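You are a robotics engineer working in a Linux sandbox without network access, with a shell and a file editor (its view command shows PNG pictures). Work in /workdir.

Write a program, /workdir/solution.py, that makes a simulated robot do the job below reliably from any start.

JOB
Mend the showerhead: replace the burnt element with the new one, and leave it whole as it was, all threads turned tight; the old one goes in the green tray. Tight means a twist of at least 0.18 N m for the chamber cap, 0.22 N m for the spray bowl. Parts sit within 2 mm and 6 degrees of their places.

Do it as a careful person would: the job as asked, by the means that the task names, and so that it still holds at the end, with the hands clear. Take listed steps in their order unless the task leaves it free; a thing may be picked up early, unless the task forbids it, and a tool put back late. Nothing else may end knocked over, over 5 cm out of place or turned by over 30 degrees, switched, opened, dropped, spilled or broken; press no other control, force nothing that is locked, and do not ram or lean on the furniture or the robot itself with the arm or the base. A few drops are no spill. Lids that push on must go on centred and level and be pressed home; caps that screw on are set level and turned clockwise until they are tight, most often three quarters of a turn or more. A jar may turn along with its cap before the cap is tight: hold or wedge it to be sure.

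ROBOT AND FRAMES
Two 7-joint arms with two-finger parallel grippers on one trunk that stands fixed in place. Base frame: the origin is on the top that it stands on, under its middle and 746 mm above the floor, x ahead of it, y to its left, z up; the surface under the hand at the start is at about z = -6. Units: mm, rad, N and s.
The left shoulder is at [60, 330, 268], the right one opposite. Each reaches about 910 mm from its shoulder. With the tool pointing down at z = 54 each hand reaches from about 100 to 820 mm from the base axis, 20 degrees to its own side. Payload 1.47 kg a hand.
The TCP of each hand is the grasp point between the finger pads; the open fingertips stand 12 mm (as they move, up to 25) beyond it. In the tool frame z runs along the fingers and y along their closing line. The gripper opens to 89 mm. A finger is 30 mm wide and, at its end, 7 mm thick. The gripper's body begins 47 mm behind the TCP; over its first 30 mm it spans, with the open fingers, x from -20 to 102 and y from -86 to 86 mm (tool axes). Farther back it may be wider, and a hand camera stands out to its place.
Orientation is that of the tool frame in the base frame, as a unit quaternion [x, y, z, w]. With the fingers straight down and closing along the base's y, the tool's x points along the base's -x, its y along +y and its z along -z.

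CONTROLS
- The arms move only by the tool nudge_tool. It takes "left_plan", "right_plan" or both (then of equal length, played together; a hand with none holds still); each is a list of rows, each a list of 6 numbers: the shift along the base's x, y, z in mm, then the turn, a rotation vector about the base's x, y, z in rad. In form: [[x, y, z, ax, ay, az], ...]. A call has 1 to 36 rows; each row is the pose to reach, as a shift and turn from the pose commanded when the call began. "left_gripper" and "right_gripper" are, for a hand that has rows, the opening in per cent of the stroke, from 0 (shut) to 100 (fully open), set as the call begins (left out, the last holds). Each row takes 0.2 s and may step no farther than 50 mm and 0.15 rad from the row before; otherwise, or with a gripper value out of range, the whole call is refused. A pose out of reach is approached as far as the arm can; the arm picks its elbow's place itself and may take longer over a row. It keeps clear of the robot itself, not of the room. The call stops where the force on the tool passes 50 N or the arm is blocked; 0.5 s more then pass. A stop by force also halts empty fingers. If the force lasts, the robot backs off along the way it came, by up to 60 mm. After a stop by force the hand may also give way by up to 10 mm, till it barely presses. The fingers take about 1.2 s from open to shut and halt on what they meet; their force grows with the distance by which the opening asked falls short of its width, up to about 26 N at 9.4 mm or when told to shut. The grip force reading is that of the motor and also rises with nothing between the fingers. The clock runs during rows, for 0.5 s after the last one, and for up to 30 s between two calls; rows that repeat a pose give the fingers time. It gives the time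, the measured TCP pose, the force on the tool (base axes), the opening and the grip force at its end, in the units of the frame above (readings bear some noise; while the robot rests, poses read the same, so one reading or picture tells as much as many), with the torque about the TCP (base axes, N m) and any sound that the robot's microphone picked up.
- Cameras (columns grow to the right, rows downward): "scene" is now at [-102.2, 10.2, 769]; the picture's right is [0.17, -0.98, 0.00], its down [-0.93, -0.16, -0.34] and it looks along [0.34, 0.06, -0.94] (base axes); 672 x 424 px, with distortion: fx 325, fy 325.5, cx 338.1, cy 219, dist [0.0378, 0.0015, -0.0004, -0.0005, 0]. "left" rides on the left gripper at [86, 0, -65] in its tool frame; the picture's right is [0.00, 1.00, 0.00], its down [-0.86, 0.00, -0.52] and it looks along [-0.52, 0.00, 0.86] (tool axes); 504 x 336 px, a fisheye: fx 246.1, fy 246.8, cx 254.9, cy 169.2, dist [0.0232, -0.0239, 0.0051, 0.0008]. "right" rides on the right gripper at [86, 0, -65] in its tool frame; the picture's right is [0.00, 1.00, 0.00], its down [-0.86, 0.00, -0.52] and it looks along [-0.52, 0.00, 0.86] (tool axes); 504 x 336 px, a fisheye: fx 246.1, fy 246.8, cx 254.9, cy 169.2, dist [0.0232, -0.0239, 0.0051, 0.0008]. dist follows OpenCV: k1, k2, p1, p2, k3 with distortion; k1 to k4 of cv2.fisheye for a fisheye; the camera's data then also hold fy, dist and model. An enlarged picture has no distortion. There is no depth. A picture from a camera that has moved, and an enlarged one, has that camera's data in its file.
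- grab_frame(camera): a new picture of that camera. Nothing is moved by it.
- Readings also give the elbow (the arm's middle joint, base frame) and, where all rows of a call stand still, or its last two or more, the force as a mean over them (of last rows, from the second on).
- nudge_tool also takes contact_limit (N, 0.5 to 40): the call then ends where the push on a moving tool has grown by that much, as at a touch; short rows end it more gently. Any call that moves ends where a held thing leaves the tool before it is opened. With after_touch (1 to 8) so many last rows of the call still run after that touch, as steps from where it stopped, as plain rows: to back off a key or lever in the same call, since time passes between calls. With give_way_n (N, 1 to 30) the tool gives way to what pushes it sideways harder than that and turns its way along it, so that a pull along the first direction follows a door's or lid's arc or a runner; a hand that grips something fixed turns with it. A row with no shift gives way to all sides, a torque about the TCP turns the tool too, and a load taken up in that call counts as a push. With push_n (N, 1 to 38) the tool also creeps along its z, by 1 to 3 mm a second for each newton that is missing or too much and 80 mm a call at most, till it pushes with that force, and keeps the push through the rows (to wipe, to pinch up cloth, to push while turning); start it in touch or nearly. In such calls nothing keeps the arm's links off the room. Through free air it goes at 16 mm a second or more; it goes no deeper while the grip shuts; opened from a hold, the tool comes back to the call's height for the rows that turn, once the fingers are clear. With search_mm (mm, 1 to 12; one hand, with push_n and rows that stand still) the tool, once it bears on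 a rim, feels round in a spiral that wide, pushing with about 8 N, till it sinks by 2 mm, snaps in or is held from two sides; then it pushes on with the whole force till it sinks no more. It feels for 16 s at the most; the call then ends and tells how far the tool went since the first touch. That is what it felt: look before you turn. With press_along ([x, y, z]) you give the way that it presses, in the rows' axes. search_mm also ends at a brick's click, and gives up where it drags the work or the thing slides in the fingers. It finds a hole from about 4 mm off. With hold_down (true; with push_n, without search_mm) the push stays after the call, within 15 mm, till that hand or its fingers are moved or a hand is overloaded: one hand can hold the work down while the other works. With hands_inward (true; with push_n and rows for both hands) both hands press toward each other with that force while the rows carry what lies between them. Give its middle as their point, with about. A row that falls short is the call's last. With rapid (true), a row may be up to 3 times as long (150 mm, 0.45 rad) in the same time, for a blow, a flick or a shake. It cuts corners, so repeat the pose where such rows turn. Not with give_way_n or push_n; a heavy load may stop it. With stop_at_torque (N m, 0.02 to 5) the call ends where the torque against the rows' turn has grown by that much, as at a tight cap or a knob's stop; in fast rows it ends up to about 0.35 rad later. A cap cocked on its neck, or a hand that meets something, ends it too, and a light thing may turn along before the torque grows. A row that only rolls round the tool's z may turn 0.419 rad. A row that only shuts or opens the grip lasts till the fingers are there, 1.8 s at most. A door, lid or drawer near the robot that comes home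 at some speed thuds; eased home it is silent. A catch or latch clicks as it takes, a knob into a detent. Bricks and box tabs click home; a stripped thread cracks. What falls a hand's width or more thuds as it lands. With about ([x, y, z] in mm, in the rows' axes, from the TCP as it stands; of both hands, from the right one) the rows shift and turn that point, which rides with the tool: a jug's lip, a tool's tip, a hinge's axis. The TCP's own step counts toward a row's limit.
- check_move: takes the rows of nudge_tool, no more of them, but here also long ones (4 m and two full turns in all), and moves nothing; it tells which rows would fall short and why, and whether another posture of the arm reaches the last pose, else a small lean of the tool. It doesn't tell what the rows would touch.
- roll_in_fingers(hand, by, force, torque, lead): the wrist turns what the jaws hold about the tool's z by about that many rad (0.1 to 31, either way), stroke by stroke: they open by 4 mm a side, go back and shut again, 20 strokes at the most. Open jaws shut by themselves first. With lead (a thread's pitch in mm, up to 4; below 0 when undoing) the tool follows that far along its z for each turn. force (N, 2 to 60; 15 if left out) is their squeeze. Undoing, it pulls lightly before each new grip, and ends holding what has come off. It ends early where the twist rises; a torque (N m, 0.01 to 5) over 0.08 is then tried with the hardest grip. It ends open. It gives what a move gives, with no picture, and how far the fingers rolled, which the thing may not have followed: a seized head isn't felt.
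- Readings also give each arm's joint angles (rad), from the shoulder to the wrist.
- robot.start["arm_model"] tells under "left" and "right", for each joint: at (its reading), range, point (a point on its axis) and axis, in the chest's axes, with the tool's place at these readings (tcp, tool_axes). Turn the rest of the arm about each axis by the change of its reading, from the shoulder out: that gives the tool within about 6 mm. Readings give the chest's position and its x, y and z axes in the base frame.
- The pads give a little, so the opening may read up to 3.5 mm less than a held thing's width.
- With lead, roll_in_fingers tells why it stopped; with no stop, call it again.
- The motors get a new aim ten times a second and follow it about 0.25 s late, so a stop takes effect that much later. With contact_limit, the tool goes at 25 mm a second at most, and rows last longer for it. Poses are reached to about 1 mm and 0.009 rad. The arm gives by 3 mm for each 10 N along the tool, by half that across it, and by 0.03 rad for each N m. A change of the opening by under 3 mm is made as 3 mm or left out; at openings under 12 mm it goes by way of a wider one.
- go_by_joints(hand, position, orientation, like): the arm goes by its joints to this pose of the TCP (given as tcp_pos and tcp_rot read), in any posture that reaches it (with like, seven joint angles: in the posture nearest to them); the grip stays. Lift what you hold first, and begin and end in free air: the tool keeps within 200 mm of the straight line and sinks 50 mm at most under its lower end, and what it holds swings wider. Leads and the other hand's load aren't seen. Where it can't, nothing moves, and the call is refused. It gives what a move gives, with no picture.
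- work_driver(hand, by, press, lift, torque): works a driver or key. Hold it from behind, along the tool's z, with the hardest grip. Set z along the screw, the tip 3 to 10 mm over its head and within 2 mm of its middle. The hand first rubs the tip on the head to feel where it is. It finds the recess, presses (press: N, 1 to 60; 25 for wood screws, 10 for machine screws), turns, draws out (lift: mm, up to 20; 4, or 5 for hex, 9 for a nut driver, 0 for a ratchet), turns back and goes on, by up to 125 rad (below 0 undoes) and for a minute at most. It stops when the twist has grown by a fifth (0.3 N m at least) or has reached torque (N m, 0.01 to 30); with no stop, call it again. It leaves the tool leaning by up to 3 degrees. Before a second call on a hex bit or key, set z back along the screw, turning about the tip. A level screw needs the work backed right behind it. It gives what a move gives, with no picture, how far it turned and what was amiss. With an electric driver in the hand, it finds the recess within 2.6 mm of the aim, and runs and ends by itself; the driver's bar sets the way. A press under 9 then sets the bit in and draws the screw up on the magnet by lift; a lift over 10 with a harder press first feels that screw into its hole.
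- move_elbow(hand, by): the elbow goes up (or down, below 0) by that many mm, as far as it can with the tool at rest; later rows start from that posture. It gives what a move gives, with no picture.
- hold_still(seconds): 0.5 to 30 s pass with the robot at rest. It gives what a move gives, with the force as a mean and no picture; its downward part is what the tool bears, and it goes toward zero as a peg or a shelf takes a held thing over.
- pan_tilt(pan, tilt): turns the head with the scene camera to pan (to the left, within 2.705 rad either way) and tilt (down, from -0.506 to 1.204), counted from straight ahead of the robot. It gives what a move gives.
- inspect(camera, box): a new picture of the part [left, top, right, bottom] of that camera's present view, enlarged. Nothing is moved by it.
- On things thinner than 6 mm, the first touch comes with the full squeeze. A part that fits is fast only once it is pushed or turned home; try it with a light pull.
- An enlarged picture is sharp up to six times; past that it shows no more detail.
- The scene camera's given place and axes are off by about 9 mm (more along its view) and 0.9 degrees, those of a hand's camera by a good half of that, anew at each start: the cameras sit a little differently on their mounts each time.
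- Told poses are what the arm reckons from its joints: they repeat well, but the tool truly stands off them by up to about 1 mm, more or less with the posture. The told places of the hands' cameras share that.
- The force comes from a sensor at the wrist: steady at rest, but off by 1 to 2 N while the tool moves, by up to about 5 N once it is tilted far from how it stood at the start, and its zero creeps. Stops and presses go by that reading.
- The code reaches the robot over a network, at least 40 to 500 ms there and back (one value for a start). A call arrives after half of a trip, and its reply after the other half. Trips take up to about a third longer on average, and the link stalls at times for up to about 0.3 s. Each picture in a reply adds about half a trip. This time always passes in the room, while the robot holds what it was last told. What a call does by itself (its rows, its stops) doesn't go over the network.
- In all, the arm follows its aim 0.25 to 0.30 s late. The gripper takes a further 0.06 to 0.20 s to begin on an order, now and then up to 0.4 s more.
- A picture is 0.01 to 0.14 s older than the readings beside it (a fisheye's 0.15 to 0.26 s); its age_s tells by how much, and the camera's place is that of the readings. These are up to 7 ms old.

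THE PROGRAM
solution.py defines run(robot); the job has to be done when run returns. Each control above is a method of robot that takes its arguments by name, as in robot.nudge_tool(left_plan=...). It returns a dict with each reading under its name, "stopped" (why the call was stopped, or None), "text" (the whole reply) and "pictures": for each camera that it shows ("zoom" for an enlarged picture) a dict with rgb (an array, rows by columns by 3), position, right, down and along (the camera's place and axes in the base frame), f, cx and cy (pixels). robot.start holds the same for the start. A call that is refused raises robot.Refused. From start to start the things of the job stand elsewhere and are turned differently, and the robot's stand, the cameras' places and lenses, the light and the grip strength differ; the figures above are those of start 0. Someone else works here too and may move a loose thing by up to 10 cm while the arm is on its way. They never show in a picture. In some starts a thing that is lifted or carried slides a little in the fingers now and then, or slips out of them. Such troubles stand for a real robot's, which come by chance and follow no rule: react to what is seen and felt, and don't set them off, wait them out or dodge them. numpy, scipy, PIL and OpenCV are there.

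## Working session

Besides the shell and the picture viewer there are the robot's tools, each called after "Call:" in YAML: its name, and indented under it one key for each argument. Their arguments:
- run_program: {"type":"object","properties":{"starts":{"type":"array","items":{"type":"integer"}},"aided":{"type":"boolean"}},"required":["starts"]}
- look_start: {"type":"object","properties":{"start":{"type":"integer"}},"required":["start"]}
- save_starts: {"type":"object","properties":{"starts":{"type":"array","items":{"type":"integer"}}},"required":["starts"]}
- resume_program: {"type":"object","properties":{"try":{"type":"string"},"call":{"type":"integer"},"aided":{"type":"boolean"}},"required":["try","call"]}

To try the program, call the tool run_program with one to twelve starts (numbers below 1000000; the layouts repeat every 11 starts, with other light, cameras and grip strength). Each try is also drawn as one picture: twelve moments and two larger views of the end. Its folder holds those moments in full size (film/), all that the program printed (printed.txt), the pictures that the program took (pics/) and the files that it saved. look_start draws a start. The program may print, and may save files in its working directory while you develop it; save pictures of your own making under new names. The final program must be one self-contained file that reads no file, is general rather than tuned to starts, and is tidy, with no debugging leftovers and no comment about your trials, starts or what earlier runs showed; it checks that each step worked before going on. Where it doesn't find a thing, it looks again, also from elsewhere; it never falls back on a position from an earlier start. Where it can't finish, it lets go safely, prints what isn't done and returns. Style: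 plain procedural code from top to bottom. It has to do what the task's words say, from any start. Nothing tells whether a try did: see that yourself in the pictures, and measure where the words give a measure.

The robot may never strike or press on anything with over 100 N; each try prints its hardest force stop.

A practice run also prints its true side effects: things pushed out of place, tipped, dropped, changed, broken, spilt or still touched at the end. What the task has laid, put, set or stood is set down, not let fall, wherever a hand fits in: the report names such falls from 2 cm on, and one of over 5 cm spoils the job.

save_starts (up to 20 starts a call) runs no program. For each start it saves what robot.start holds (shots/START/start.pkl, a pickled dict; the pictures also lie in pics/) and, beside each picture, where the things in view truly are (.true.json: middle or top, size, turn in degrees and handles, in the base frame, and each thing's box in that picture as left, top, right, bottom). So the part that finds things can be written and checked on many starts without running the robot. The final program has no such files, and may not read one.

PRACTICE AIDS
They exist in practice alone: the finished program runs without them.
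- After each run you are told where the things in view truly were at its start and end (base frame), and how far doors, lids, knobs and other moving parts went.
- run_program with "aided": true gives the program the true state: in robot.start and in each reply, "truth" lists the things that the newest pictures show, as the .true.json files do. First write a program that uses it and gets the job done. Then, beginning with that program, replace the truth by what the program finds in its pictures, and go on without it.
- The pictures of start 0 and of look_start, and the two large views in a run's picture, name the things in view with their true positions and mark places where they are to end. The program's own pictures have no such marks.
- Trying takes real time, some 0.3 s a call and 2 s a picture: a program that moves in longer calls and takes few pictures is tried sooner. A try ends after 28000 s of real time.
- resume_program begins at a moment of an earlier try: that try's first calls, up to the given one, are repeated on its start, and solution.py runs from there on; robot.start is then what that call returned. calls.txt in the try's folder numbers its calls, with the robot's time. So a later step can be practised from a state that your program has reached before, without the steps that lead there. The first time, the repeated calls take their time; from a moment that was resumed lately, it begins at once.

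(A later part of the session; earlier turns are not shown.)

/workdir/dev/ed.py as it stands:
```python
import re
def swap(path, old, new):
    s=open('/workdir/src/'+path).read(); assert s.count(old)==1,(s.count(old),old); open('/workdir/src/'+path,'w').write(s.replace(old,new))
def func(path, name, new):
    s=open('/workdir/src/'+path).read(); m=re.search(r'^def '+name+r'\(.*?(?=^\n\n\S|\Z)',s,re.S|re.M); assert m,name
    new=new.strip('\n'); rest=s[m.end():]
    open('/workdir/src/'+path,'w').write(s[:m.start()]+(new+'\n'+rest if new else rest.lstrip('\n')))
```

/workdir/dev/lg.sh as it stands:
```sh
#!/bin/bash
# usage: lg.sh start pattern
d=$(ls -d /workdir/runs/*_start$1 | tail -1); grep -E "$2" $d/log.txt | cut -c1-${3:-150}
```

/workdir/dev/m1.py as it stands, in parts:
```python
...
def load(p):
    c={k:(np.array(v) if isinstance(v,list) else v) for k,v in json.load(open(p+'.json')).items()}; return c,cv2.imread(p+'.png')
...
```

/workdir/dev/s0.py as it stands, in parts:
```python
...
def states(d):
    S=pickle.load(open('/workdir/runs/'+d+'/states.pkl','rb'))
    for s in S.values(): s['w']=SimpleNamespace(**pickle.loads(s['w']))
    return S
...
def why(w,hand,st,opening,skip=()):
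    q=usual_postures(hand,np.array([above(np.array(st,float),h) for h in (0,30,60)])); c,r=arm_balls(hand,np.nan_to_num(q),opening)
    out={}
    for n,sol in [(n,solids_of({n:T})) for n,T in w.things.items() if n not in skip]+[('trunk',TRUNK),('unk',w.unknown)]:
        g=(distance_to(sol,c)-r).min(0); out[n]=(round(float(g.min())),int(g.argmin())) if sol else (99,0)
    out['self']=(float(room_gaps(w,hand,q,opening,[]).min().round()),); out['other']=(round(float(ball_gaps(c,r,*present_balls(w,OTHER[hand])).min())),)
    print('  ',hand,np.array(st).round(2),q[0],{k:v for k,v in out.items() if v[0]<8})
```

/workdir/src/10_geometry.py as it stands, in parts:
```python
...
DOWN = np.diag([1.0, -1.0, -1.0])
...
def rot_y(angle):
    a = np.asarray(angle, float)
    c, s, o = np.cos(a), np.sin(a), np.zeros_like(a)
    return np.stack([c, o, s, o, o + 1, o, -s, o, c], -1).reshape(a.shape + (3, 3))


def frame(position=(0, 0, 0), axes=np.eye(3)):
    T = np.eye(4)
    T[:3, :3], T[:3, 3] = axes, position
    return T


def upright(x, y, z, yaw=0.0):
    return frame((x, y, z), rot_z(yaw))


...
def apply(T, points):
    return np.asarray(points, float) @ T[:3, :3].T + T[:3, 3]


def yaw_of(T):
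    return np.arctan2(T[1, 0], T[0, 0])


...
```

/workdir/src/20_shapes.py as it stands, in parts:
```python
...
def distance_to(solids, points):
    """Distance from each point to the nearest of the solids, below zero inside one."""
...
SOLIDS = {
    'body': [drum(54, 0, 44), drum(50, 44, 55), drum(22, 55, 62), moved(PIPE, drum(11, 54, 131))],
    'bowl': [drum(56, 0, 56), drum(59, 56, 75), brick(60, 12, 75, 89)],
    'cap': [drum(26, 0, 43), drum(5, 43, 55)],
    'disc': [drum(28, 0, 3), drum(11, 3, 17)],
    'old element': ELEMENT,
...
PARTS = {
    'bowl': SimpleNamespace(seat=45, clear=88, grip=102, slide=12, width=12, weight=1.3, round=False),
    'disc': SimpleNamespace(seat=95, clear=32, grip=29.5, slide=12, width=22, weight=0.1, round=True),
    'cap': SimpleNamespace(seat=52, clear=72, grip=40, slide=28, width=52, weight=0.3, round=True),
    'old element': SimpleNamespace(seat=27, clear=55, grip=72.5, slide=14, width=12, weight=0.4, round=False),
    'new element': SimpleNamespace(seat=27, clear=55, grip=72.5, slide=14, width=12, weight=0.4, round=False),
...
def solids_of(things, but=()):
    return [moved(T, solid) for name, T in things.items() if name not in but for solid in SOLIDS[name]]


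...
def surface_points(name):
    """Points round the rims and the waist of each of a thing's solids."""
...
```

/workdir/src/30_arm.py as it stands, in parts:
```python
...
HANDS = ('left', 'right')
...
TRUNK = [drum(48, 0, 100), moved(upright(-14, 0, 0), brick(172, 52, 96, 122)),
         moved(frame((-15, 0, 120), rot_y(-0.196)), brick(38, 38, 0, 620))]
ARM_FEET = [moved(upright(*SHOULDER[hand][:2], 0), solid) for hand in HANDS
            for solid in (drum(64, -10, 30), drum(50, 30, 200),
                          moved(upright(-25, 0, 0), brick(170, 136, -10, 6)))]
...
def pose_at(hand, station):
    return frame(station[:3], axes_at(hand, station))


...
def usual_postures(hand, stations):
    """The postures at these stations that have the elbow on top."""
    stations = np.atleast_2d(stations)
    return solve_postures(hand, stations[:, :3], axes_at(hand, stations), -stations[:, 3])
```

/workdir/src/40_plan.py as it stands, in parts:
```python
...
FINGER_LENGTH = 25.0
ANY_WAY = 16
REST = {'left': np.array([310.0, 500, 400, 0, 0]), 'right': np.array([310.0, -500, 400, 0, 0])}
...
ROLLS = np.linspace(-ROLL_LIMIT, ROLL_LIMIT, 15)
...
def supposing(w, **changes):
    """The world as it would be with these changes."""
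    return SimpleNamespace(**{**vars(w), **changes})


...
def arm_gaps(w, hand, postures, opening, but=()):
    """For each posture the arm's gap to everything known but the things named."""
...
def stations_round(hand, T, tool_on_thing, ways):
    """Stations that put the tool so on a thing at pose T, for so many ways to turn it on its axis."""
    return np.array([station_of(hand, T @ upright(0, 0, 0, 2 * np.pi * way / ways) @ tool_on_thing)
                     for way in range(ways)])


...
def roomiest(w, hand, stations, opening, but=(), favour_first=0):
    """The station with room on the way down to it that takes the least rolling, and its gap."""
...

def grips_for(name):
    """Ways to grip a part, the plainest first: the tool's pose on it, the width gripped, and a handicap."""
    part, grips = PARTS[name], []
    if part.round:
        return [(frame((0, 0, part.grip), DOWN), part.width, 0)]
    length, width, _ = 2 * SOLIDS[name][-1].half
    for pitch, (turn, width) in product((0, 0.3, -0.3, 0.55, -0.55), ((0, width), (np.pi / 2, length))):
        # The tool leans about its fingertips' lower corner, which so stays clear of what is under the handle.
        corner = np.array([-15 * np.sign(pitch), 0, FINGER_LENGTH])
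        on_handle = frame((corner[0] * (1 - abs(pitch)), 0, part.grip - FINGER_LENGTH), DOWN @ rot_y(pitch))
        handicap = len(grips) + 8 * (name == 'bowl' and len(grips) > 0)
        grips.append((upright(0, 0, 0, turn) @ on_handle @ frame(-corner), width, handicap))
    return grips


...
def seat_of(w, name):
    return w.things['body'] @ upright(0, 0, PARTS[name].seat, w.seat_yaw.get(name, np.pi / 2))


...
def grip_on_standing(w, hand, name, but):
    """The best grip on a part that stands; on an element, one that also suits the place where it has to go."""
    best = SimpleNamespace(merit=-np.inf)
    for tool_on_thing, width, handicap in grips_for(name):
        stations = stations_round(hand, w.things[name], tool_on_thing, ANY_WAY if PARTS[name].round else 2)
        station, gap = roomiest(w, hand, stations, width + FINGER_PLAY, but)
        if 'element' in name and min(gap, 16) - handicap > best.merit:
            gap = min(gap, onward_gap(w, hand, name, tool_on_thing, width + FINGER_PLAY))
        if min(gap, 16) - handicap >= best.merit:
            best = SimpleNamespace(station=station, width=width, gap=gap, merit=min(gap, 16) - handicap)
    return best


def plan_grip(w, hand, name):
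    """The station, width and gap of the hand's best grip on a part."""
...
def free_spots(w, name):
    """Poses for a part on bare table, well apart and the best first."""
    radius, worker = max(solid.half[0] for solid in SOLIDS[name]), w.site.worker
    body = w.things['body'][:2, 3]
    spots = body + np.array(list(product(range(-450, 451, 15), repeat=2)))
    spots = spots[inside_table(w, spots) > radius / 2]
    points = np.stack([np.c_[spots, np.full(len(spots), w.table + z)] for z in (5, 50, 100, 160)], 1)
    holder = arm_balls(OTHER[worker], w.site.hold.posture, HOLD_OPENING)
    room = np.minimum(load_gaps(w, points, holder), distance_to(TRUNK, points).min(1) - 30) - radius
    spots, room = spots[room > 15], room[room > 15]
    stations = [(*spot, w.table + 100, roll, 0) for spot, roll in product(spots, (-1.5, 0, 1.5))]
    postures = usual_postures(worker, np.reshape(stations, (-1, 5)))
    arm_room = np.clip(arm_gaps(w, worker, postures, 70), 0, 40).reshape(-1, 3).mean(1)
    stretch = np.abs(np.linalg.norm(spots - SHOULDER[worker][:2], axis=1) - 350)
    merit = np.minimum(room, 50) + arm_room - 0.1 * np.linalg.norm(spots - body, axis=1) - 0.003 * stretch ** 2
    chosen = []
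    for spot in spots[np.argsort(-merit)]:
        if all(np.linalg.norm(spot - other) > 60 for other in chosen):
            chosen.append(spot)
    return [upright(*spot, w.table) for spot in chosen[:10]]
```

Call:
run_program:
  starts: [45,51,56,57,58,59,60,61,62,63,64,65]
  aided: true

```text
start 45: the program ran to its end; ended at 867 s after 433 calls; force stops 0; side effects: none; picture: runs/037_start45/film.png
truly, at the start (base frame, mm): showerhead body middle [159.0, 169.0, 30.0], turned -87.0 degrees; new element middle [149.0, -9.0, 30.0], turned -130.0 degrees; spray bowl middle [162.0, 130.0, 88.0], turned -87.0 degrees; green tray top [42.0, -146.0, 3.0], turned -136.0 degrees; showerhead leaflet middle [465.0, 109.0, 131.0], turned -105.0 degrees; small wooden block middle [224.0, -88.0, 6.0], turned -97.0 degrees
truly, at the end (base frame, mm): showerhead body middle [159.0, 170.0, 30.0], turned -88.0 degrees; spray bowl middle [161.0, 132.0, 88.0], turned -85.0 degrees; burnt element middle [42.0, -146.0, 17.0], turned 112.0 degrees; green tray top [42.0, -146.0, 3.0], turned -136.0 degrees
The showerhead is mended.
END new [ 1  0 58]t0 bowl[ 1  0 89]t0 old t 95 (23, 21, 359) (139, 254) cpu 40

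start 51: the program ran to its end; ended at 793 s after 464 calls; force stops 0; side effects: none; picture: runs/037_start51/film.png
truly, at the start (base frame, mm): showerhead body middle [165.0, 142.0, 21.0], turned -52.0 degrees; new element middle [104.0, -15.0, 21.0], turned 155.0 degrees; spray bowl middle [189.0, 111.0, 80.0], turned -52.0 degrees; green tray top [74.0, -152.0, -6.0], turned -104.0 degrees; showerhead leaflet middle [388.0, 127.0, 123.0], turned -88.0 degrees; small wooden block middle [213.0, -25.0, -3.0], turned -89.0 degrees
truly, at the end (base frame, mm): showerhead body middle [165.0, 143.0, 21.0], turned -52.0 degrees; spray bowl middle [189.0, 113.0, 80.0], turned -51.0 degrees; burnt element middle [70.0, -146.0, 9.0], turned -108.0 degrees; green tray top [75.0, -149.0, -6.0], turned -105.0 degrees
SLID bowl [-0.24 -0.3  -3.6 ] 0 267.6
SLID new element [ 1.74  0.02 -3.67] 0 484.6
SLID cap [ 1.52 -0.13 -3.23] 0 525.7
SLID disc [ 1.82  0.28 -3.03] 0 626.8
The showerhead is mended.
END new [ 0  0 58]t0 bowl[ 0  0 90]t0 old t 95 (21, 21, 165) (164, 50) cpu 44

start 56: the program ran to its end; ended at 1294 s after 679 calls; force stops 0; side effects: none; picture: runs/037_start56/film.png
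truly, at the start (base frame, mm): showerhead body middle [159.0, 169.0, 22.0], turned -87.0 degrees; new element middle [149.0, -9.0, 22.0], turned -130.0 degrees; spray bowl middle [162.0, 130.0, 81.0], turned -87.0 degrees; green tray top [42.0, -146.0, -5.0], turned -136.0 degrees; showerhead leaflet middle [465.0, 109.0, 124.0], turned -105.0 degrees; small wooden block middle [224.0, -88.0, -2.0], turned -97.0 degrees
truly, at the end (base frame, mm): showerhead body middle [160.0, 170.0, 22.0], turned -87.0 degrees; spray bowl middle [161.0, 131.0, 81.0], turned -151.0 degrees; burnt element middle [37.0, -150.0, 10.0], turned -70.0 degrees; green tray top [42.0, -146.0, -5.0], turned -136.0 degrees
The bowl slipped out of the right hand.
SLIP at [191. 113. 132.] now [190.0, 114.0, 87.0] tilt 0 270.4
The bowl slipped out of the right hand.
SLIP at [264. -17. 129.] now [242.0, 13.0, 58.0] tilt 32 317.8
SLID new element [1.12 0.64 8.07] 1 630.5
SLID new element [ 5.05 -0.27 -6.14] 2 633.5
SLID cap [ 2.39 -0.36 -2.63] 0 685.6
SLID cap [0.87 0.08 6.9 ] 1 991.4
The showerhead is mended.
END new [ 0 -1 58]t0 bowl[-1 -1 90]t0 old t 95 (24, 21, 205) (94, 312) cpu 88

start 57: the program ran to its end; ended at 883 s after 495 calls; force stops 0; side effects: none; picture: runs/037_start57/film.png
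truly, at the start (base frame, mm): showerhead body middle [137.0, 131.0, 24.0], turned -102.0 degrees; new element middle [341.0, -84.0, 24.0], turned 23.0 degrees; spray bowl middle [129.0, 94.0, 82.0], turned -102.0 degrees; green tray top [60.0, -163.0, -3.0], turned -120.0 degrees; showerhead leaflet middle [439.0, 200.0, 125.0], turned -97.0 degrees; small wooden block middle [233.0, -58.0, 0.0], turned -92.0 degrees; tray middle [60.0, -163.0, 7.0], turned -120.0 degrees
truly, at the end (base frame, mm): showerhead body middle [137.0, 133.0, 24.0], turned -102.0 degrees; new element middle [129.0, 96.0, 51.0], turned 78.0 degrees; spray bowl middle [129.0, 96.0, 82.0], turned -102.0 degrees; burnt element middle [57.0, -162.0, 11.0], turned 105.0 degrees; green tray top [58.0, -160.0, -3.0], turned -122.0 degrees
The showerhead is mended.
END new [ 0  1 58]t0 bowl[ 0  1 89]t0 old t 95 (34, 21, 227) (116, 285) cpu 47

start 58: the program ran to its end; ended at 752 s after 443 calls; force stops 0; side effects: none; picture: runs/037_start58/film.png
truly, at the start (base frame, mm): showerhead body middle [125.0, 134.0, 29.0], turned -89.0 degrees; new element middle [141.0, -9.0, 29.0], turned -161.0 degrees; spray bowl middle [126.0, 96.0, 88.0], turned -89.0 degrees; green tray top [9.0, -147.0, 2.0], turned -94.0 degrees; showerhead leaflet middle [460.0, 124.0, 131.0], turned -100.0 degrees; small wooden block middle [204.0, -76.0, 5.0], turned -96.0 degrees
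truly, at the end (base frame, mm): showerhead body middle [124.0, 135.0, 29.0], turned -89.0 degrees; spray bowl middle [125.0, 96.0, 88.0], turned -92.0 degrees; burnt element middle [1.0, -144.0, 16.0], turned 101.0 degrees; green tray top [5.0, -140.0, 2.0], turned -96.0 degrees
The showerhead is mended.
END new [ 0  0 58]t0 bowl[ 0 -1 90]t0 old t 95 (32, 22, 292) (110, 251) cpu 39

start 59: the program ran to its end; ended at 931 s after 526 calls; force stops 0; side effects: none; picture: runs/037_start59/film.png
truly, at the start (base frame, mm): showerhead body middle [223.0, 275.0, 27.0], turned -137.0 degrees; new element middle [370.0, -56.0, 27.0], turned -91.0 degrees; spray bowl middle [194.0, 249.0, 86.0], turned -137.0 degrees; green tray top [139.0, -124.0, 0.0], turned -92.0 degrees; showerhead leaflet middle [484.0, 226.0, 129.0], turned -95.0 degrees; small wooden block middle [246.0, 11.0, 3.0], turned -96.0 degrees
truly, at the end (base frame, mm): showerhead body middle [223.0, 275.0, 27.0], turned -140.0 degrees; new element middle [194.0, 250.0, 54.0], turned -139.0 degrees; spray bowl middle [194.0, 250.0, 86.0], turned -139.0 degrees; burnt element middle [136.0, -118.0, 15.0], turned 82.0 degrees; green tray top [139.0, -124.0, 0.0], turned -92.0 degrees
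The showerhead is mended.
END new [ 0  0 58]t0 bowl[ 0  0 90]t0 old t 95 (50, 21, 281) (170, 330) cpu 58

start 60: the program ran to its end; ended at 1019 s after 555 calls; force stops 0; side effects: none; picture: runs/037_start60/film.png
truly, at the start (base frame, mm): showerhead body middle [172.0, 202.0, 25.0], turned -88.0 degrees; new element middle [44.0, 118.0, 25.0], turned -129.0 degrees; spray bowl middle [174.0, 164.0, 84.0], turned -88.0 degrees; green tray top [86.0, -144.0, -2.0], turned -62.0 degrees; showerhead leaflet middle [424.0, 138.0, 127.0], turned -78.0 degrees; small wooden block middle [205.0, -11.0, 1.0], turned -96.0 degrees
truly, at the end (base frame, mm): showerhead body middle [172.0, 202.0, 25.0], turned -87.0 degrees; new element middle [174.0, 163.0, 52.0], turned 92.0 degrees; spray bowl middle [174.0, 164.0, 84.0], turned -87.0 degrees; burnt element middle [82.0, -146.0, 13.0], turned -85.0 degrees; green tray top [86.0, -151.0, -2.0], turned -59.0 degrees
SLID new element [12.08 -1.56 -9.89] 2 664.6
The showerhead is mended.
END new [ 0 -1 58]t0 bowl[ 0  0 90]t0 old t 95 (22, 22, 322) (116, 238) cpu 102

start 61: the program ran to its end; ended at 837 s after 492 calls; force stops 0; side effects: none; picture: runs/037_start61/film.png
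truly, at the start (base frame, mm): showerhead body middle [176.0, 152.0, 26.0], turned -60.0 degrees; new element middle [178.0, 2.0, 26.0], turned 89.0 degrees; spray bowl middle [195.0, 118.0, 84.0], turned -60.0 degrees; green tray top [50.0, -175.0, -1.0], turned -119.0 degrees; showerhead leaflet middle [443.0, -52.0, 127.0], turned -92.0 degrees; small wooden block middle [236.0, -142.0, 2.0], turned -93.0 degrees
truly, at the end (base frame, mm): showerhead body middle [175.0, 152.0, 26.0], turned -60.0 degrees; spray bowl middle [194.0, 118.0, 84.0], turned -58.0 degrees; burnt element middle [45.0, -172.0, 13.0], turned -75.0 degrees; green tray top [47.0, -172.0, -1.0], turned -121.0 degrees
SLID cap [ 2.31 -0.67  7.17] 0 548.3
The showerhead is mended.
END new [ 1  0 58]t0 bowl[ 0 -1 89]t0 old t 95 (46, 21, 466) (159, 53) cpu 39

start 62: the program ran to its end; ended at 632 s after 311 calls; force stops 0; side effects: none; picture: runs/037_start62/film.png
truly, at the start (base frame, mm): showerhead body middle [165.0, 142.0, 30.0], turned -52.0 degrees; new element middle [104.0, -15.0, 30.0], turned 155.0 degrees; spray bowl middle [189.0, 111.0, 89.0], turned -52.0 degrees; green tray top [74.0, -152.0, 3.0], turned -104.0 degrees; showerhead leaflet middle [388.0, 127.0, 132.0], turned -88.0 degrees; small wooden block middle [213.0, -25.0, 6.0], turned -89.0 degrees
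truly, at the end (base frame, mm): showerhead body middle [171.0, 97.0, 30.0], turned -23.0 degrees; new element middle [207.0, 83.0, 57.0], turned 157.0 degrees; baffle disc middle [221.0, -113.0, 8.0], turned 0.0 degrees; chamber cap middle [401.0, -143.0, 27.0], turned 109.0 degrees; spray bowl middle [311.0, -188.0, 44.0], turned 135.0 degrees; burnt element middle [70.0, -147.0, 18.0], turned -83.0 degrees; green tray top [72.0, -146.0, 3.0], turned -106.0 degrees
Stopped: neither hand has room to take the cap.
Not done: screw the chamber cap tight, put back the baffle disc, screw the spray bowl tight.
END new [ 1  1 58]t0 bowl[ 105 -270   45]t0 old t 95 (4, 24, 241) (168, 271) cpu 36

start 63: the program ran to its end; ended at 837 s after 472 calls; force stops 0; side effects: none; picture: runs/037_start63/film.png
truly, at the start (base frame, mm): showerhead body middle [104.0, 179.0, 23.0], turned -88.0 degrees; new element middle [193.0, 37.0, 23.0], turned 49.0 degrees; spray bowl middle [106.0, 140.0, 81.0], turned -88.0 degrees; green tray top [85.0, -127.0, -4.0], turned -86.0 degrees; showerhead leaflet middle [385.0, 37.0, 124.0], turned -85.0 degrees; small wooden block middle [213.0, -81.0, -1.0], turned -84.0 degrees
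truly, at the end (base frame, mm): showerhead body middle [120.0, 173.0, 23.0], turned -102.0 degrees; new element middle [112.0, 136.0, 50.0], turned 79.0 degrees; spray bowl middle [112.0, 136.0, 82.0], turned -100.0 degrees; burnt element middle [88.0, -125.0, 10.0], turned 94.0 degrees; green tray top [85.0, -127.0, -4.0], turned -86.0 degrees
The showerhead is mended.
END new [ 0  1 58]t0 bowl[ 0  1 90]t0 old t 95 (22, 21, 355) (109, 270) cpu 48

start 64: the simulator could not run this start; take another

start 65: the program ran to its end; ended at 797 s after 464 calls; force stops 0; side effects: none; picture: runs/037_start65/film.png
truly, at the start (base frame, mm): showerhead body middle [147.0, -132.0, 27.0], turned 90.0 degrees; new element middle [140.0, 18.0, 27.0], turned 32.0 degrees; spray bowl middle [147.0, -93.0, 85.0], turned 90.0 degrees; green tray top [193.0, 136.0, 0.0], turned 55.0 degrees; tray middle [193.0, 136.0, 10.0], turned 55.0 degrees
truly, at the end (base frame, mm): showerhead body middle [147.0, -131.0, 27.0], turned 89.0 degrees; new element middle [148.0, -93.0, 54.0], turned -92.0 degrees; spray bowl middle [148.0, -93.0, 85.0], turned 90.0 degrees; burnt element middle [197.0, 136.0, 14.0], turned -58.0 degrees; green tray top [193.0, 136.0, 0.0], turned 55.0 degrees
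The showerhead is mended.
END new [ 0  0 58]t0 bowl[ 0  0 89]t0 old t 95 (45, 21, 388) (78, 265) cpu 43
```

```bash
cd /workdir && dev/lg.sh 62 'cap|NO ROUTE|GRIP|site|travel|swing|>' 170 | tail -42; cat > /tmp/a.py <<'E'
exec(open('/workdir/dev/s0.py').read())
S=states('037_start62'); w=S[max(S)]['w']; print({n:T[:3,3].round() for n,T in w.things.items()}, np.degrees(yaw_of(w.things['leaflet'])))
for st in stations_round('right',w.things['cap'],grips_for('cap')[0][0],16): why(w,'right',st,72,['cap'])
E
python3 /tmp/a.py
```

```text
 16   32.9 travel right 29 [164.81  43.89 300.84  -0.13   0.35] True
 19   36.9 travel right 5 [179.34  80.   324.27  -0.12   0.2 ] True
 24   46.1 swing right False [176.88 124.29 250.08  -2.14   0.  ]
 27   52.8 travel right 17 [140.49  62.49 232.58  -0.59   0.4 ] True
 30   58.0 travel right 10 [196.36 122.   251.01  -0.11  -0.3 ] True
 34   66.9 travel right 24 [212.57 110.83 250.08   1.88   0.  ] True
 37   73.0 swing right False [165.39  55.26 303.37  -0.13   0.35]
 54  105.9 travel right 45 [  69.57 -208.76  284.27    0.07    0.35] True
 64  127.0 travel right 37 [103.74 -75.05 216.6    0.16   0.35] True
 66  130.5 swing right False [103.74 -75.05 216.6    0.16   0.35]
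 78  153.1 travel right 30 [190.9  -80.55 169.2    0.08   0.35] True
 80  156.6 swing right False [190.9  -80.55 169.2    0.08   0.35]
 87  166.6 site right [ 17.5  -30.31   0.     0.     0.     0.52] 23.24
 91  181.0 travel right 29 [188.41 111.3  205.46  -0.63   0.  ] True
107  208.8 site right [0. 0. 0. 0. 0. 0.] 23.26
121  236.6 travel right 32 [206.45  81.54 205.46  -0.06   0.  ] True
144  288.1      > nudge_tool stopped in row 4 (right hand): touch
156  320.4 travel right 21 [ 311.48 -188.41  170.46    0.27    0.  ] True
161  331.3      > nudge_tool stopped in row 10 (right hand): touch
167  341.7 travel right 12 [206.19  81.77 182.96   0.34   0.  ] True
180  365.7 travel right 16 [ 221.26 -113.01   98.1     1.03   -0.  ] True
184  374.8      > nudge_tool stopped in row 8 (right hand): touch
191  388.8 swing right False [206.32  81.69 150.46  -2.61   0.  ]
193  388.8 best fit cap True 2.46
193  388.8 SEEN cap [-0.31  1.56  0.2 ] err [-0.99  1.25 -0.34] -89.8 tilt 0
211  430.2      > nudge_tool stopped in row 6 (right hand): touch
219  449.6      > nudge_tool stopped in row 5 (right hand): touch
234  486.3 swing right True [ 401.17 -141.85  108.46   -2.66    0.  ]
236  486.3 best fit cap True 2.29
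236  486.3 HELD cap [-0.16  0.56  0.95] 0.53 true [1.05 0.23 0.8 ] 1
240  497.2      > nudge_tool stopped in row 9 (right hand): touch
243  501.0 best fit cap True 2.52
243  501.0 SEEN cap [ 0.13 -0.63 -1.2 ] err [ 0.48  0.55 -0.26] -86.9 tilt 0
247  510.9 swing right False [206.09  83.2  157.96  -0.06   0.  ]
258  532.7 travel right 26 [  36.78 -158.09  100.68   -1.55    1.2 ] True
261  541.1      > nudge_tool stopped in row 12 (right hand): touch
266  553.3 travel right 24 [  73.16 -157.    260.78    0.07    0.35] True
271  561.7 travel right 17 [106.61 -16.89 134.28   1.25   0.3 ] True
273  565.2 swing right False [106.61 -16.89 134.28   1.25   0.3 ]
283  582.9 travel right 13 [209.81  80.41 156.5    1.52   0.3 ] True
289  595.7      > nudge_tool stopped in row 22 (right hand): touch
311  631.5 cap [401.0, -143.0, 27.0] 109.0 0 [-1.0, 54.0]
{'new element': array([207.,  83.,  25.]), 'cap': array([ 401., -142.,   -2.]), 'disc': array([ 222., -113.,   -2.]), 'bowl': array([ 311., -188.,   -2.]), 'leaflet': array([389., 127.,  -2.]), 'body': array([207.,  82.,  -2.]), 'tray': array([  71., -146.,   -2.]), 'block': array([213., -25.,  -2.])} 1.7441169801669543
   right [ 401.48 -142.45   38.46   -0.12    0.  ] [0.5  0.12 0.   2.54 0.   0.48 0.12] {'leaflet': (-16, 27)}
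   right [ 401.48 -142.45   38.46    0.28    0.  ] [ 0.5   0.12  0.    2.54  0.    0.48 -0.28] {'leaflet': (-25, 21)}
   right [ 401.48 -142.45   38.46    0.67    0.  ] [ 0.5   0.12  0.    2.54  0.    0.48 -0.67] {'bowl': (-1, 27), 'leaflet': (-11, 20)}
   right [ 401.48 -142.45   38.46    1.06    0.  ] [ 0.5   0.12  0.    2.54  0.    0.48 -1.06] {'bowl': (-12, 27), 'leaflet': (-24, 21)}
   right [ 401.48 -142.45   38.46    1.45    0.  ] [ 0.5   0.12  0.    2.54  0.    0.48 -1.45] {'bowl': (-19, 26), 'leaflet': (-24, 21)}
   right [ 401.48 -142.45   38.46    1.85    0.  ] [ 0.5   0.12  0.    2.54  0.    0.48 -1.85] {'bowl': (-16, 26), 'leaflet': (-4, 21)}
   right [ 401.48 -142.45   38.46    2.24    0.  ] [ 0.5   0.12  0.    2.54  0.    0.48 -2.24] {'bowl': (-8, 27), 'leaflet': (7, 18)}
   right [ 401.48 -142.45   38.46    2.63    0.  ] [ 0.5   0.12  0.    2.54  0.    0.48 -2.63] {'leaflet': (-11, 24)}
   right [ 401.48 -142.45   38.46    3.03    0.  ] [ 0.5   0.12  0.    2.54  0.    0.48 -3.03] {'bowl': (-3, 21), 'leaflet': (-16, 24), 'self': (-inf,)}
   right [ 401.48 -142.45   38.46   -2.87    0.  ] [0.5  0.12 0.   2.54 0.   0.48 2.87] {'leaflet': (-4, 24), 'self': (-inf,)}
   right [ 401.48 -142.45   38.46   -2.47    0.  ] [0.5  0.12 0.   2.54 0.   0.48 2.47] {'bowl': (-1, 24)}
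   right [ 401.48 -142.45   38.46   -2.08    0.  ] [0.5  0.12 0.   2.54 0.   0.48 2.08] {'bowl': (-12, 24)}
   right [ 401.48 -142.45   38.46   -1.69    0.  ] [0.5  0.12 0.   2.54 0.   0.48 1.69] {'bowl': (-19, 23)}
   right [ 401.48 -142.45   38.46   -1.29    0.  ] [0.5  0.12 0.   2.54 0.   0.48 1.29] {'bowl': (-16, 23)}
   right [ 401.48 -142.45   38.46   -0.9     0.  ] [0.5  0.12 0.   2.54 0.   0.48 0.9 ] {'bowl': (-8, 24), 'leaflet': (7, 19)}
   right [ 401.48 -142.45   38.46   -0.51    0.  ] [0.5  0.12 0.   2.54 0.   0.48 0.51] {'leaflet': (-11, 27)}
```

View /workdir/runs/037_start62/film.png

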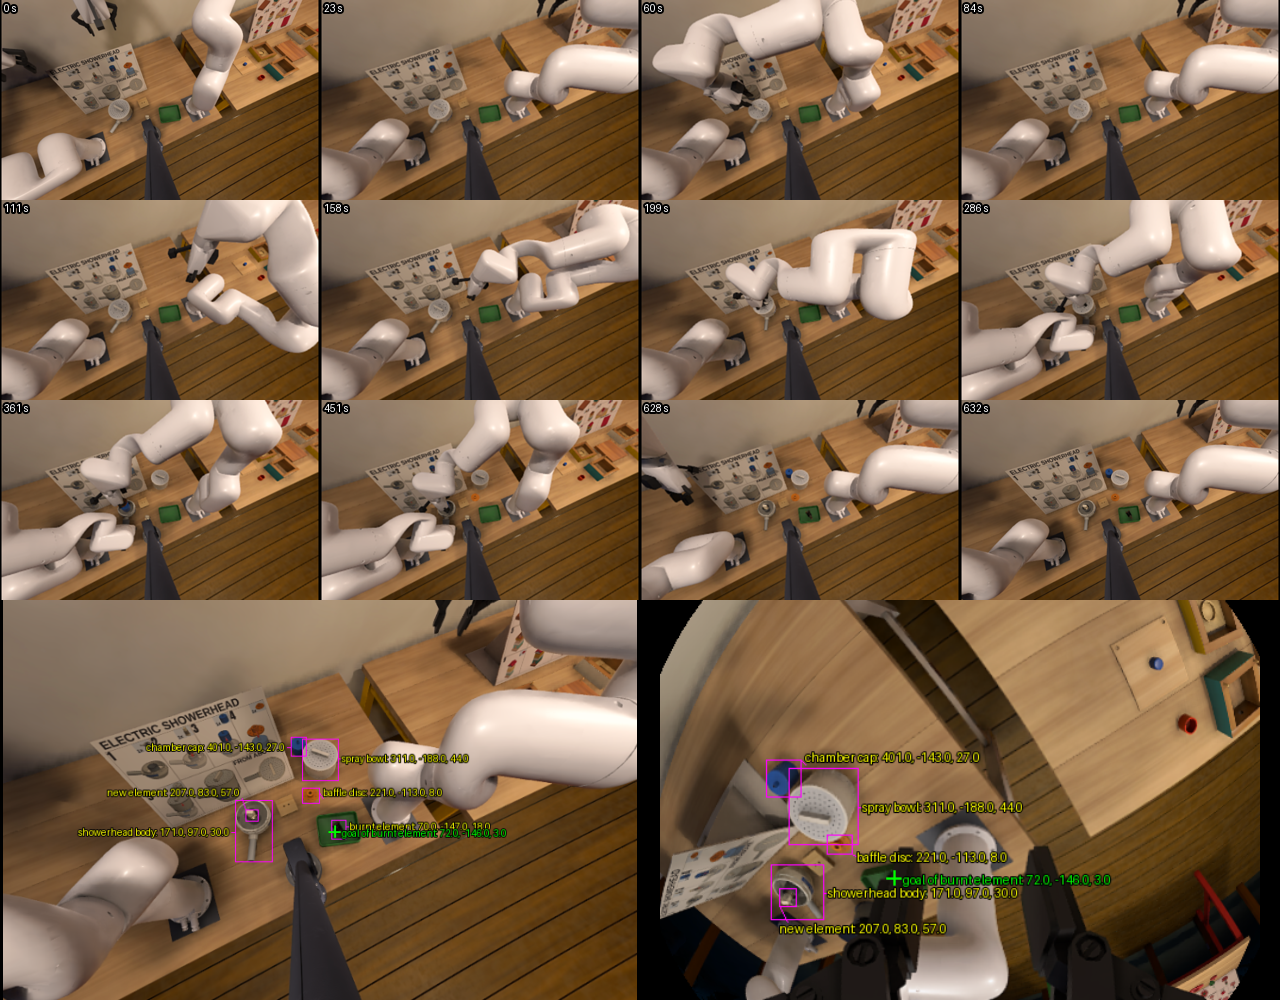

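```bash
cd /workdir && cat > dev/p0.py <<'E'
exec(open('/workdir/dev/s0.py').read())
import os
W={}
for d in sorted(glob.glob('runs/03[1-7]_*')):
    if not os.path.exists(d+'/states.pkl'): continue
    S=states(d[5:])
    for c in sorted(S):
        w=S[c]['w']
        if any(l.name=='bowl' for l in w.load.values()) and 'bowl' not in w.mounted and w.holder:
            W[d[5:]]=w; break
pickle.dump(W,open('/tmp/W.pkl','wb')); print(len(W))
E
python3 dev/p0.py; cat > dev/p1.py <<'E'
exec(open('/workdir/dev/s0.py').read())
W=pickle.load(open('/tmp/W.pkl','rb'))
for d,w in sorted(W.items(),key=lambda p:int(p[0].split('start')[1])%11):
    if d[:3] not in sys.argv[1:]: continue
    w.load={}; w.barred=[]; w.lost={}; hand=w.site.worker; out=[]; t=time.time()
    for name in ('bowl','disc','cap'):
        w.things.pop(name,None); w.mounted=[m for m in w.mounted if m!=name]; P=free_spots(w,name)
        for i,place in enumerate(P):
            st,g=roomiest(w,hand,stations_round(hand,place,grips_for(name)[0][0],16),PARTS[name].width+20)
            if g>3: break
        w.things[name]=pose_at(hand,st)@np.linalg.inv(grips_for(name)[0][0]); out.append(f'{name} {i}/{len(P)} {place[:2,3].round()} g{g:.0f}')
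    g2=[round(plan_grip(w,hand,n).gap) if np.isfinite(plan_grip(w,hand,n).gap) else -99 for n in ('old element','new element')]
    print(int(d.split('start')[1])%11,d[9:],*out,g2,round(time.time()-t,1),sep=' | ')
E
python3 dev/p1.py 037 036
```

```text
23
0 | 0 | bowl 0/6 [ 326. -247.] g24 | disc 0/10 [281.  -7.] g24 | cap 0/10 [ 71. 128.] g27 | [19, 33] | 0.3
1 | 1 | bowl 0/6 [ 332. -199.] g44 | disc 0/10 [242.  11.] g34 | cap 0/10 [137.  56.] g8 | [47, 24] | 0.3
1 | 45 | bowl 0/7 [ 347. -184.] g24 | disc 0/10 [242.  11.] g34 | cap 0/10 [137.  56.] g9 | [48, 23] | 0.3
1 | 56 | bowl 0/6 [ 355. -187.] g32 | disc 0/10 [265.   8.] g27 | cap 0/10 [ 70. 128.] g22 | [45, 33] | 0.3
2 | 2 | bowl 0/3 [ 282. -192.] g91 | disc 0/10 [252.  33.] g32 | cap 0/10 [162. -12.] g12 | [38, 31] | 0.3
2 | 57 | bowl 0/4 [ 285. -191.] g90 | disc 0/10 [255.  34.] g32 | cap 0/10 [165. -11.] g18 | [37, 29] | 0.3
3 | 3 | bowl 0/8 [ 340. -189.] g23 | disc 0/10 [265.  21.] g29 | cap 0/10 [280. -54.] g22 | [48, 24] | 0.4
3 | 58 | bowl 0/6 [ 341. -189.] g45 | disc 0/10 [266.  21.] g29 | cap 0/10 [281. -54.] g22 | [48, 24] | 0.3
4 | 4 | bowl 0/9 [ 314. -165.] g93 | disc 0/10 [164.  60.] g25 | cap 0/10 [ 74. 135.] g29 | [22, 22] | 0.3
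4 | 59 | bowl 0/8 [ 302. -157.] g90 | disc 0/10 [152.  98.] g37 | cap 0/10 [167.  23.] g22 | [24, 24] | 0.4
5 | 5 | bowl 0/6 [ 279. -151.] g83 | disc 0/10 [294. -16.] g24 | cap 0/10 [144.  59.] g12 | [44, 21] | 0.3
5 | 60 | bowl 0/5 [ 324. -180.] g63 | disc 0/10 [294. -45.] g27 | cap 0/10 [144.  60.] g12 | [43, 21] | 0.3
6 | 6 | bowl 0/6 [269. -31.] g59 | disc 0/10 [149. -76.] g27 | cap 0/10 [ 74. 119.] g25 | [23, 19] | 0.3
6 | 61 | bowl 0/6 [270. -17.] g58 | disc 0/10 [150. -77.] g27 | cap 0/10 [ 75. 118.] g25 | [31, 19] | 0.3
7 | 7 | bowl 0/6 [ 314. -187.] g22 | disc 0/10 [ 224. -112.] g23 | cap 1/10 [ 179. -172.] g17 | [48, 10] | 0.3
7 | 51 | bowl 0/7 [ 310. -186.] g22 | disc 0/10 [145.  54.] g15 | cap 0/10 [ 85. 129.] g24 | [46, 10] | 0.3
7 | 62 | bowl 0/6 [ 311. -188.] g22 | disc 0/10 [ 221. -113.] g23 | cap 1/10 [ 176. -173.] g15 | [48, 10] | 0.3
8 | 63 | bowl 0/4 [ 255. -266.] g42 | disc 0/10 [150. -11.] g17 | cap 0/10 [240.   4.] g19 | [25, 25] | 0.3
9 | 9 | bowl 0/10 [ 330. -417.] g87 | disc 0/10 [ 285. -252.] g29 | cap 0/10 [ 285. -162.] g23 | [28, 18] | 0.4
10 | 10 | bowl 0/7 [-153.  178.] g27 | disc 0/10 [207.  -2.] g17 | cap 0/10 [  42. -122.] g15 | [48, 28] | 0.3
10 | 65 | bowl 0/5 [-138.  176.] g28 | disc 0/10 [207.  -4.] g19 | cap 0/10 [  42. -124.] g16 | [48, 29] | 0.3
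```

```bash
cd /workdir && cat > dev/p2.py <<'E'
exec(open('/workdir/dev/s0.py').read())
W=pickle.load(open('/tmp/W.pkl','rb')); rng=np.random.default_rng(1); R={}
for d,w in sorted(W.items(),key=lambda p:int(p[0].split('start')[1])%11):
    if d[:3]!='037' and d not in('036_start0','036_start9'): continue
    w.load={}; w.barred=[]; w.lost={}; hand=w.site.worker
    for name in ('bowl','disc','cap'):
        w.things.pop(name,None); w.mounted=[m for m in w.mounted if m!=name]
        for place in free_spots(w,name):
            st,g=roomiest(w,hand,stations_round(hand,place,grips_for(name)[0][0],16),PARTS[name].width+20)
            if g>3: break
        w.things[name]=pose_at(hand,st)@np.linalg.inv(grips_for(name)[0][0])
    w.things.pop('old element'); w.mounted=[]
    for name in ('new element','cap','disc','bowl'):
        T0=w.things[name]; n=0
        while n<12:
            a=rng.uniform(0,6.28); T=frame(np.r_[np.cos(a),np.sin(a),0]*rng.uniform(50,100))@T0
            if distance_to(solids_of(w.things,[name])+TRUNK+ARM_FEET,apply(T,surface_points(name))).min()<15:
                n+=0.02; continue
            n+=1; u=supposing(w,things={**w.things,name:T}); g=plan_grip(u,hand,name).gap; k=0
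            if g<=3:
                u.posture={h:usual_postures(h,REST[h])[0] for h in HANDS}; k=1 if max(plan_grip(u,h,name).gap for h in HANDS)>0 else 2
                if k==2 and len(sys.argv)>1: print(d,name,T[:2,3].round(),{o:round(x) for o,x in [(o,distance_to(s,apply(T,surface_points(name))).min()) for o,s in [(o,solids_of({o:U})) for o,U in w.things.items() if o!=name]+[('trunk',TRUNK),('feet',ARM_FEET)]] if x<70},[plan_grip(u,h,name).gap.round() for h in HANDS])
            R.setdefault(name,[0,0,0])[k]+=1
        w.things[name]=seat_of(w,name); w.mounted.append(name)
print(R)
E
time python3 dev/p2.py
cat > /tmp/e.py <<'E'
exec(open('/workdir/dev/ed.py').read())
func('40_plan.py','grips_for','''
def grips_for(name):
    """Ways to grip a part, the plainest first: the tool's pose on it, the width gripped, and a handicap."""
    part, grips = PARTS[name], []
    across = [(0, part.width)] + [(np.pi / 2, 2 * SOLIDS[name][-1].half[0])] * (not part.round)
    for pitch, (turn, width) in product((0, 0.3, -0.3, 0.55, -0.55), across):
        # The tool leans about its fingertips' lower corner, which so stays clear of what is under the handle.
        corner = np.array([-15 * np.sign(pitch), 0, FINGER_LENGTH])
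        on_handle = frame((corner[0] * (1 - abs(pitch)), 0, part.grip - FINGER_LENGTH), DOWN @ rot_y(pitch))
        handicap = len(grips) + 8 * ('element' not in name and len(grips) > 0)
        grips.append((upright(0, 0, 0, turn) @ on_handle @ frame(-corner), width, handicap))
    return grips
''')
swap('40_plan.py',"""    stations = [(*spot, w.table + 100, roll, 0) for spot, roll in product(spots, (-1.5, 0, 1.5))]
    postures = usual_postures(worker, np.reshape(stations, (-1, 5)))
    arm_room = np.clip(arm_gaps(w, worker, postures, 70), 0, 40).reshape(-1, 3).mean(1)
""","""    stations = [(*spot, w.table + PARTS[name].grip, roll, 0) for spot, roll in product(spots, ROLLS[2:-2])]
    gaps = arm_gaps(w, worker, usual_postures(worker, np.reshape(stations, (-1, 5))), 72)
    arm_room = 3 * np.sort(np.clip(gaps, -20, 25).reshape(-1, len(ROLLS) - 4))[:, -4:].mean(1)
""")
swap('40_plan.py',"tool_on_thing, ANY_WAY if PARTS[name].round else 2)\n        station, gap","tool_on_thing, 2 * ANY_WAY if PARTS[name].round else 2)\n        station, gap")
E
python3 /tmp/e.py; python3 dev/p1.py 037 036;  time python3 dev/p2.py v
```

```text
{'new element': [126, 9, 16], 'cap': [63, 26, 55], 'disc': [127, 10, 11], 'bowl': [154, 0, 1]}
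0 | 0 | bowl 0/6 [ 326. -247.] g24 | disc 0/10 [281.  -7.] g24 | cap 0/10 [ 71. 128.] g27 | [19, 33] | 0.6
1 | 1 | bowl 0/6 [ 347. -184.] g26 | disc 0/10 [257.  11.] g37 | cap 0/10 [ 77. 131.] g25 | [47, 30] | 0.6
1 | 45 | bowl 0/7 [ 347. -184.] g24 | disc 0/10 [257.  11.] g37 | cap 0/10 [ 62. 131.] g24 | [48, 30] | 0.6
1 | 56 | bowl 0/6 [ 355. -187.] g32 | disc 0/10 [265.   8.] g27 | cap 0/10 [ 70. 128.] g22 | [45, 33] | 0.7
2 | 2 | bowl 0/4 [ 282. -192.] g91 | disc 0/10 [ 417. -102.] g25 | cap 0/10 [147. -42.] g28 | [38, 31] | 0.5
2 | 57 | bowl 0/5 [ 285. -191.] g90 | disc 0/10 [150. -56.] g24 | cap 0/10 [255.  34.] g23 | [37, 29] | 0.5
3 | 3 | bowl 0/8 [ 340. -189.] g23 | disc 0/10 [265.  21.] g29 | cap 0/10 [280. -54.] g22 | [48, 24] | 0.6
3 | 58 | bowl 0/7 [ 341. -189.] g45 | disc 0/10 [266.  21.] g29 | cap 0/10 [281. -54.] g22 | [48, 24] | 0.6
4 | 4 | bowl 0/9 [ 314. -165.] g93 | disc 0/10 [164.  30.] g25 | cap 0/10 [ 74. 135.] g29 | [22, 22] | 0.7
4 | 59 | bowl 0/8 [ 302. -157.] g90 | disc 0/10 [152.  98.] g37 | cap 0/10 [152.  23.] g25 | [18, 24] | 0.6
5 | 5 | bowl 0/6 [ 279. -151.] g83 | disc 0/10 [294.  14.] g22 | cap 0/10 [264.  89.] g25 | [44, 21] | 0.5
5 | 60 | bowl 0/5 [ 324. -180.] g63 | disc 0/10 [294. -30.] g26 | cap 0/10 [279.  60.] g32 | [43, 21] | 0.5
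6 | 6 | bowl 0/6 [269. -31.] g59 | disc 0/10 [ 74. 134.] g23 | cap 0/10 [ 299. -316.] g38 | [32, 19] | 0.5
6 | 61 | bowl 0/5 [270. -17.] g58 | disc 0/10 [ 75. 133.] g25 | cap 0/10 [150. -77.] g28 | [31, 19] | 0.5
7 | 7 | bowl 0/6 [ 314. -187.] g22 | disc 0/10 [ 209. -127.] g36 | cap 1/10 [ -16. -142.] g19 | [36, 10] | 0.5
7 | 51 | bowl 0/7 [ 310. -186.] g22 | disc 0/10 [ 85. 129.] g24 | cap 0/10 [145.  54.] g17 | [46, 10] | 0.5
7 | 62 | bowl 0/6 [ 311. -188.] g22 | disc 0/10 [ 206. -128.] g36 | cap 1/10 [ -19. -143.] g20 | [34, 10] | 0.5
8 | 63 | bowl 0/4 [ 285. -251.] g30 | disc 0/10 [150. -11.] g17 | cap 0/10 [240.   4.] g19 | [25, 25] | 0.4
9 | 9 | bowl 0/10 [ 330. -417.] g87 | disc 0/10 [ 285. -267.] g27 | cap 0/10 [ 75. 138.] g5 | [28, 18] | 0.9
10 | 10 | bowl 0/6 [-168.  178.] g27 | disc 0/10 [  42. -137.] g21 | cap 0/10 [207. -17.] g16 | [48, 24] | 0.5
10 | 65 | bowl 0/7 [-153.  176.] g25 | disc 0/10 [207.  -4.] g19 | cap 0/10 [  42. -139.] g19 | [48, 29] | 0.5
036_start0 cap [77. 68.] {'body': 20, 'new element': 58, 'trunk': 29} [np.float64(-1.0), np.float64(-1.0)]
037_start45 new element [ 80. -27.] {'tray': 29, 'trunk': 21} [np.float64(-0.0), np.float64(-0.0)]
037_start56 new element [ 77. -23.] {'tray': 32, 'trunk': 16} [np.float64(-3.0), np.float64(-3.0)]
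037_start56 new element [84.  1.] {'tray': 56, 'trunk': 20} [np.float64(-13.0), np.float64(-13.0)]
037_start58 new element [ 83. -15.] {'body': 66, 'tray': 57, 'trunk': 21} [np.float64(-9.0), np.float64(-9.0)]
037_start58 new element [79. 35.] {'body': 33, 'trunk': 22} [np.float64(-1.0), np.float64(-1.0)]
037_start58 new element [80. 41.] {'body': 29, 'trunk': 26} [np.float64(-1.0), np.float64(-1.0)]
037_start58 new element [81. 10.] {'body': 48, 'trunk': 18} [np.float64(-8.0), np.float64(-8.0)]
037_start59 cap [117. -14.] {'tray': 18, 'block': 70, 'disc': 64, 'trunk': 44} [np.float64(-1.0), np.float64(-1.0)]
037_start65 new element [70. 41.] {'tray': 68, 'block': 50, 'trunk': 17} [np.float64(-4.0), np.float64(-4.0)]
037_start65 new element [87.  7.] {'body': 48, 'trunk': 23} [np.float64(-11.0), np.float64(-11.0)]
037_start65 new element [68. 45.] {'tray': 66, 'block': 46, 'trunk': 17} [np.float64(-6.0), np.float64(-6.0)]
037_start65 new element [83. -6.] {'body': 39, 'trunk': 19} [np.float64(-14.0), np.float64(-14.0)]
037_start65 new element [ 92. -20.] {'body': 21, 'trunk': 31} [np.float64(-7.0), np.float64(-7.0)]
037_start65 new element [62. 49.] {'tray': 66, 'block': 38, 'trunk': 16} [np.float64(-8.0), np.float64(-8.0)]
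037_start65 new element [69. 45.] {'tray': 66, 'block': 46, 'trunk': 18} [np.float64(-6.0), np.float64(-6.0)]
037_start65 bowl [-219.  245.] {} [np.float64(-5.0), np.float64(-14.0)]
037_start65 bowl [-211.  255.] {} [np.float64(-1.0), np.float64(-25.0)]
037_start65 bowl [-215.  242.] {} [np.float64(-0.0), np.float64(-15.0)]
{'new element': [127, 12, 14], 'cap': [135, 6, 2], 'disc': [148, 2, 0], 'bowl': [151, 0, 3]}
real	0m13.939s
user	0m13.974s
sys	0m0.079s

real	0m32.623s
user	0m32.334s
sys	0m0.207s
```

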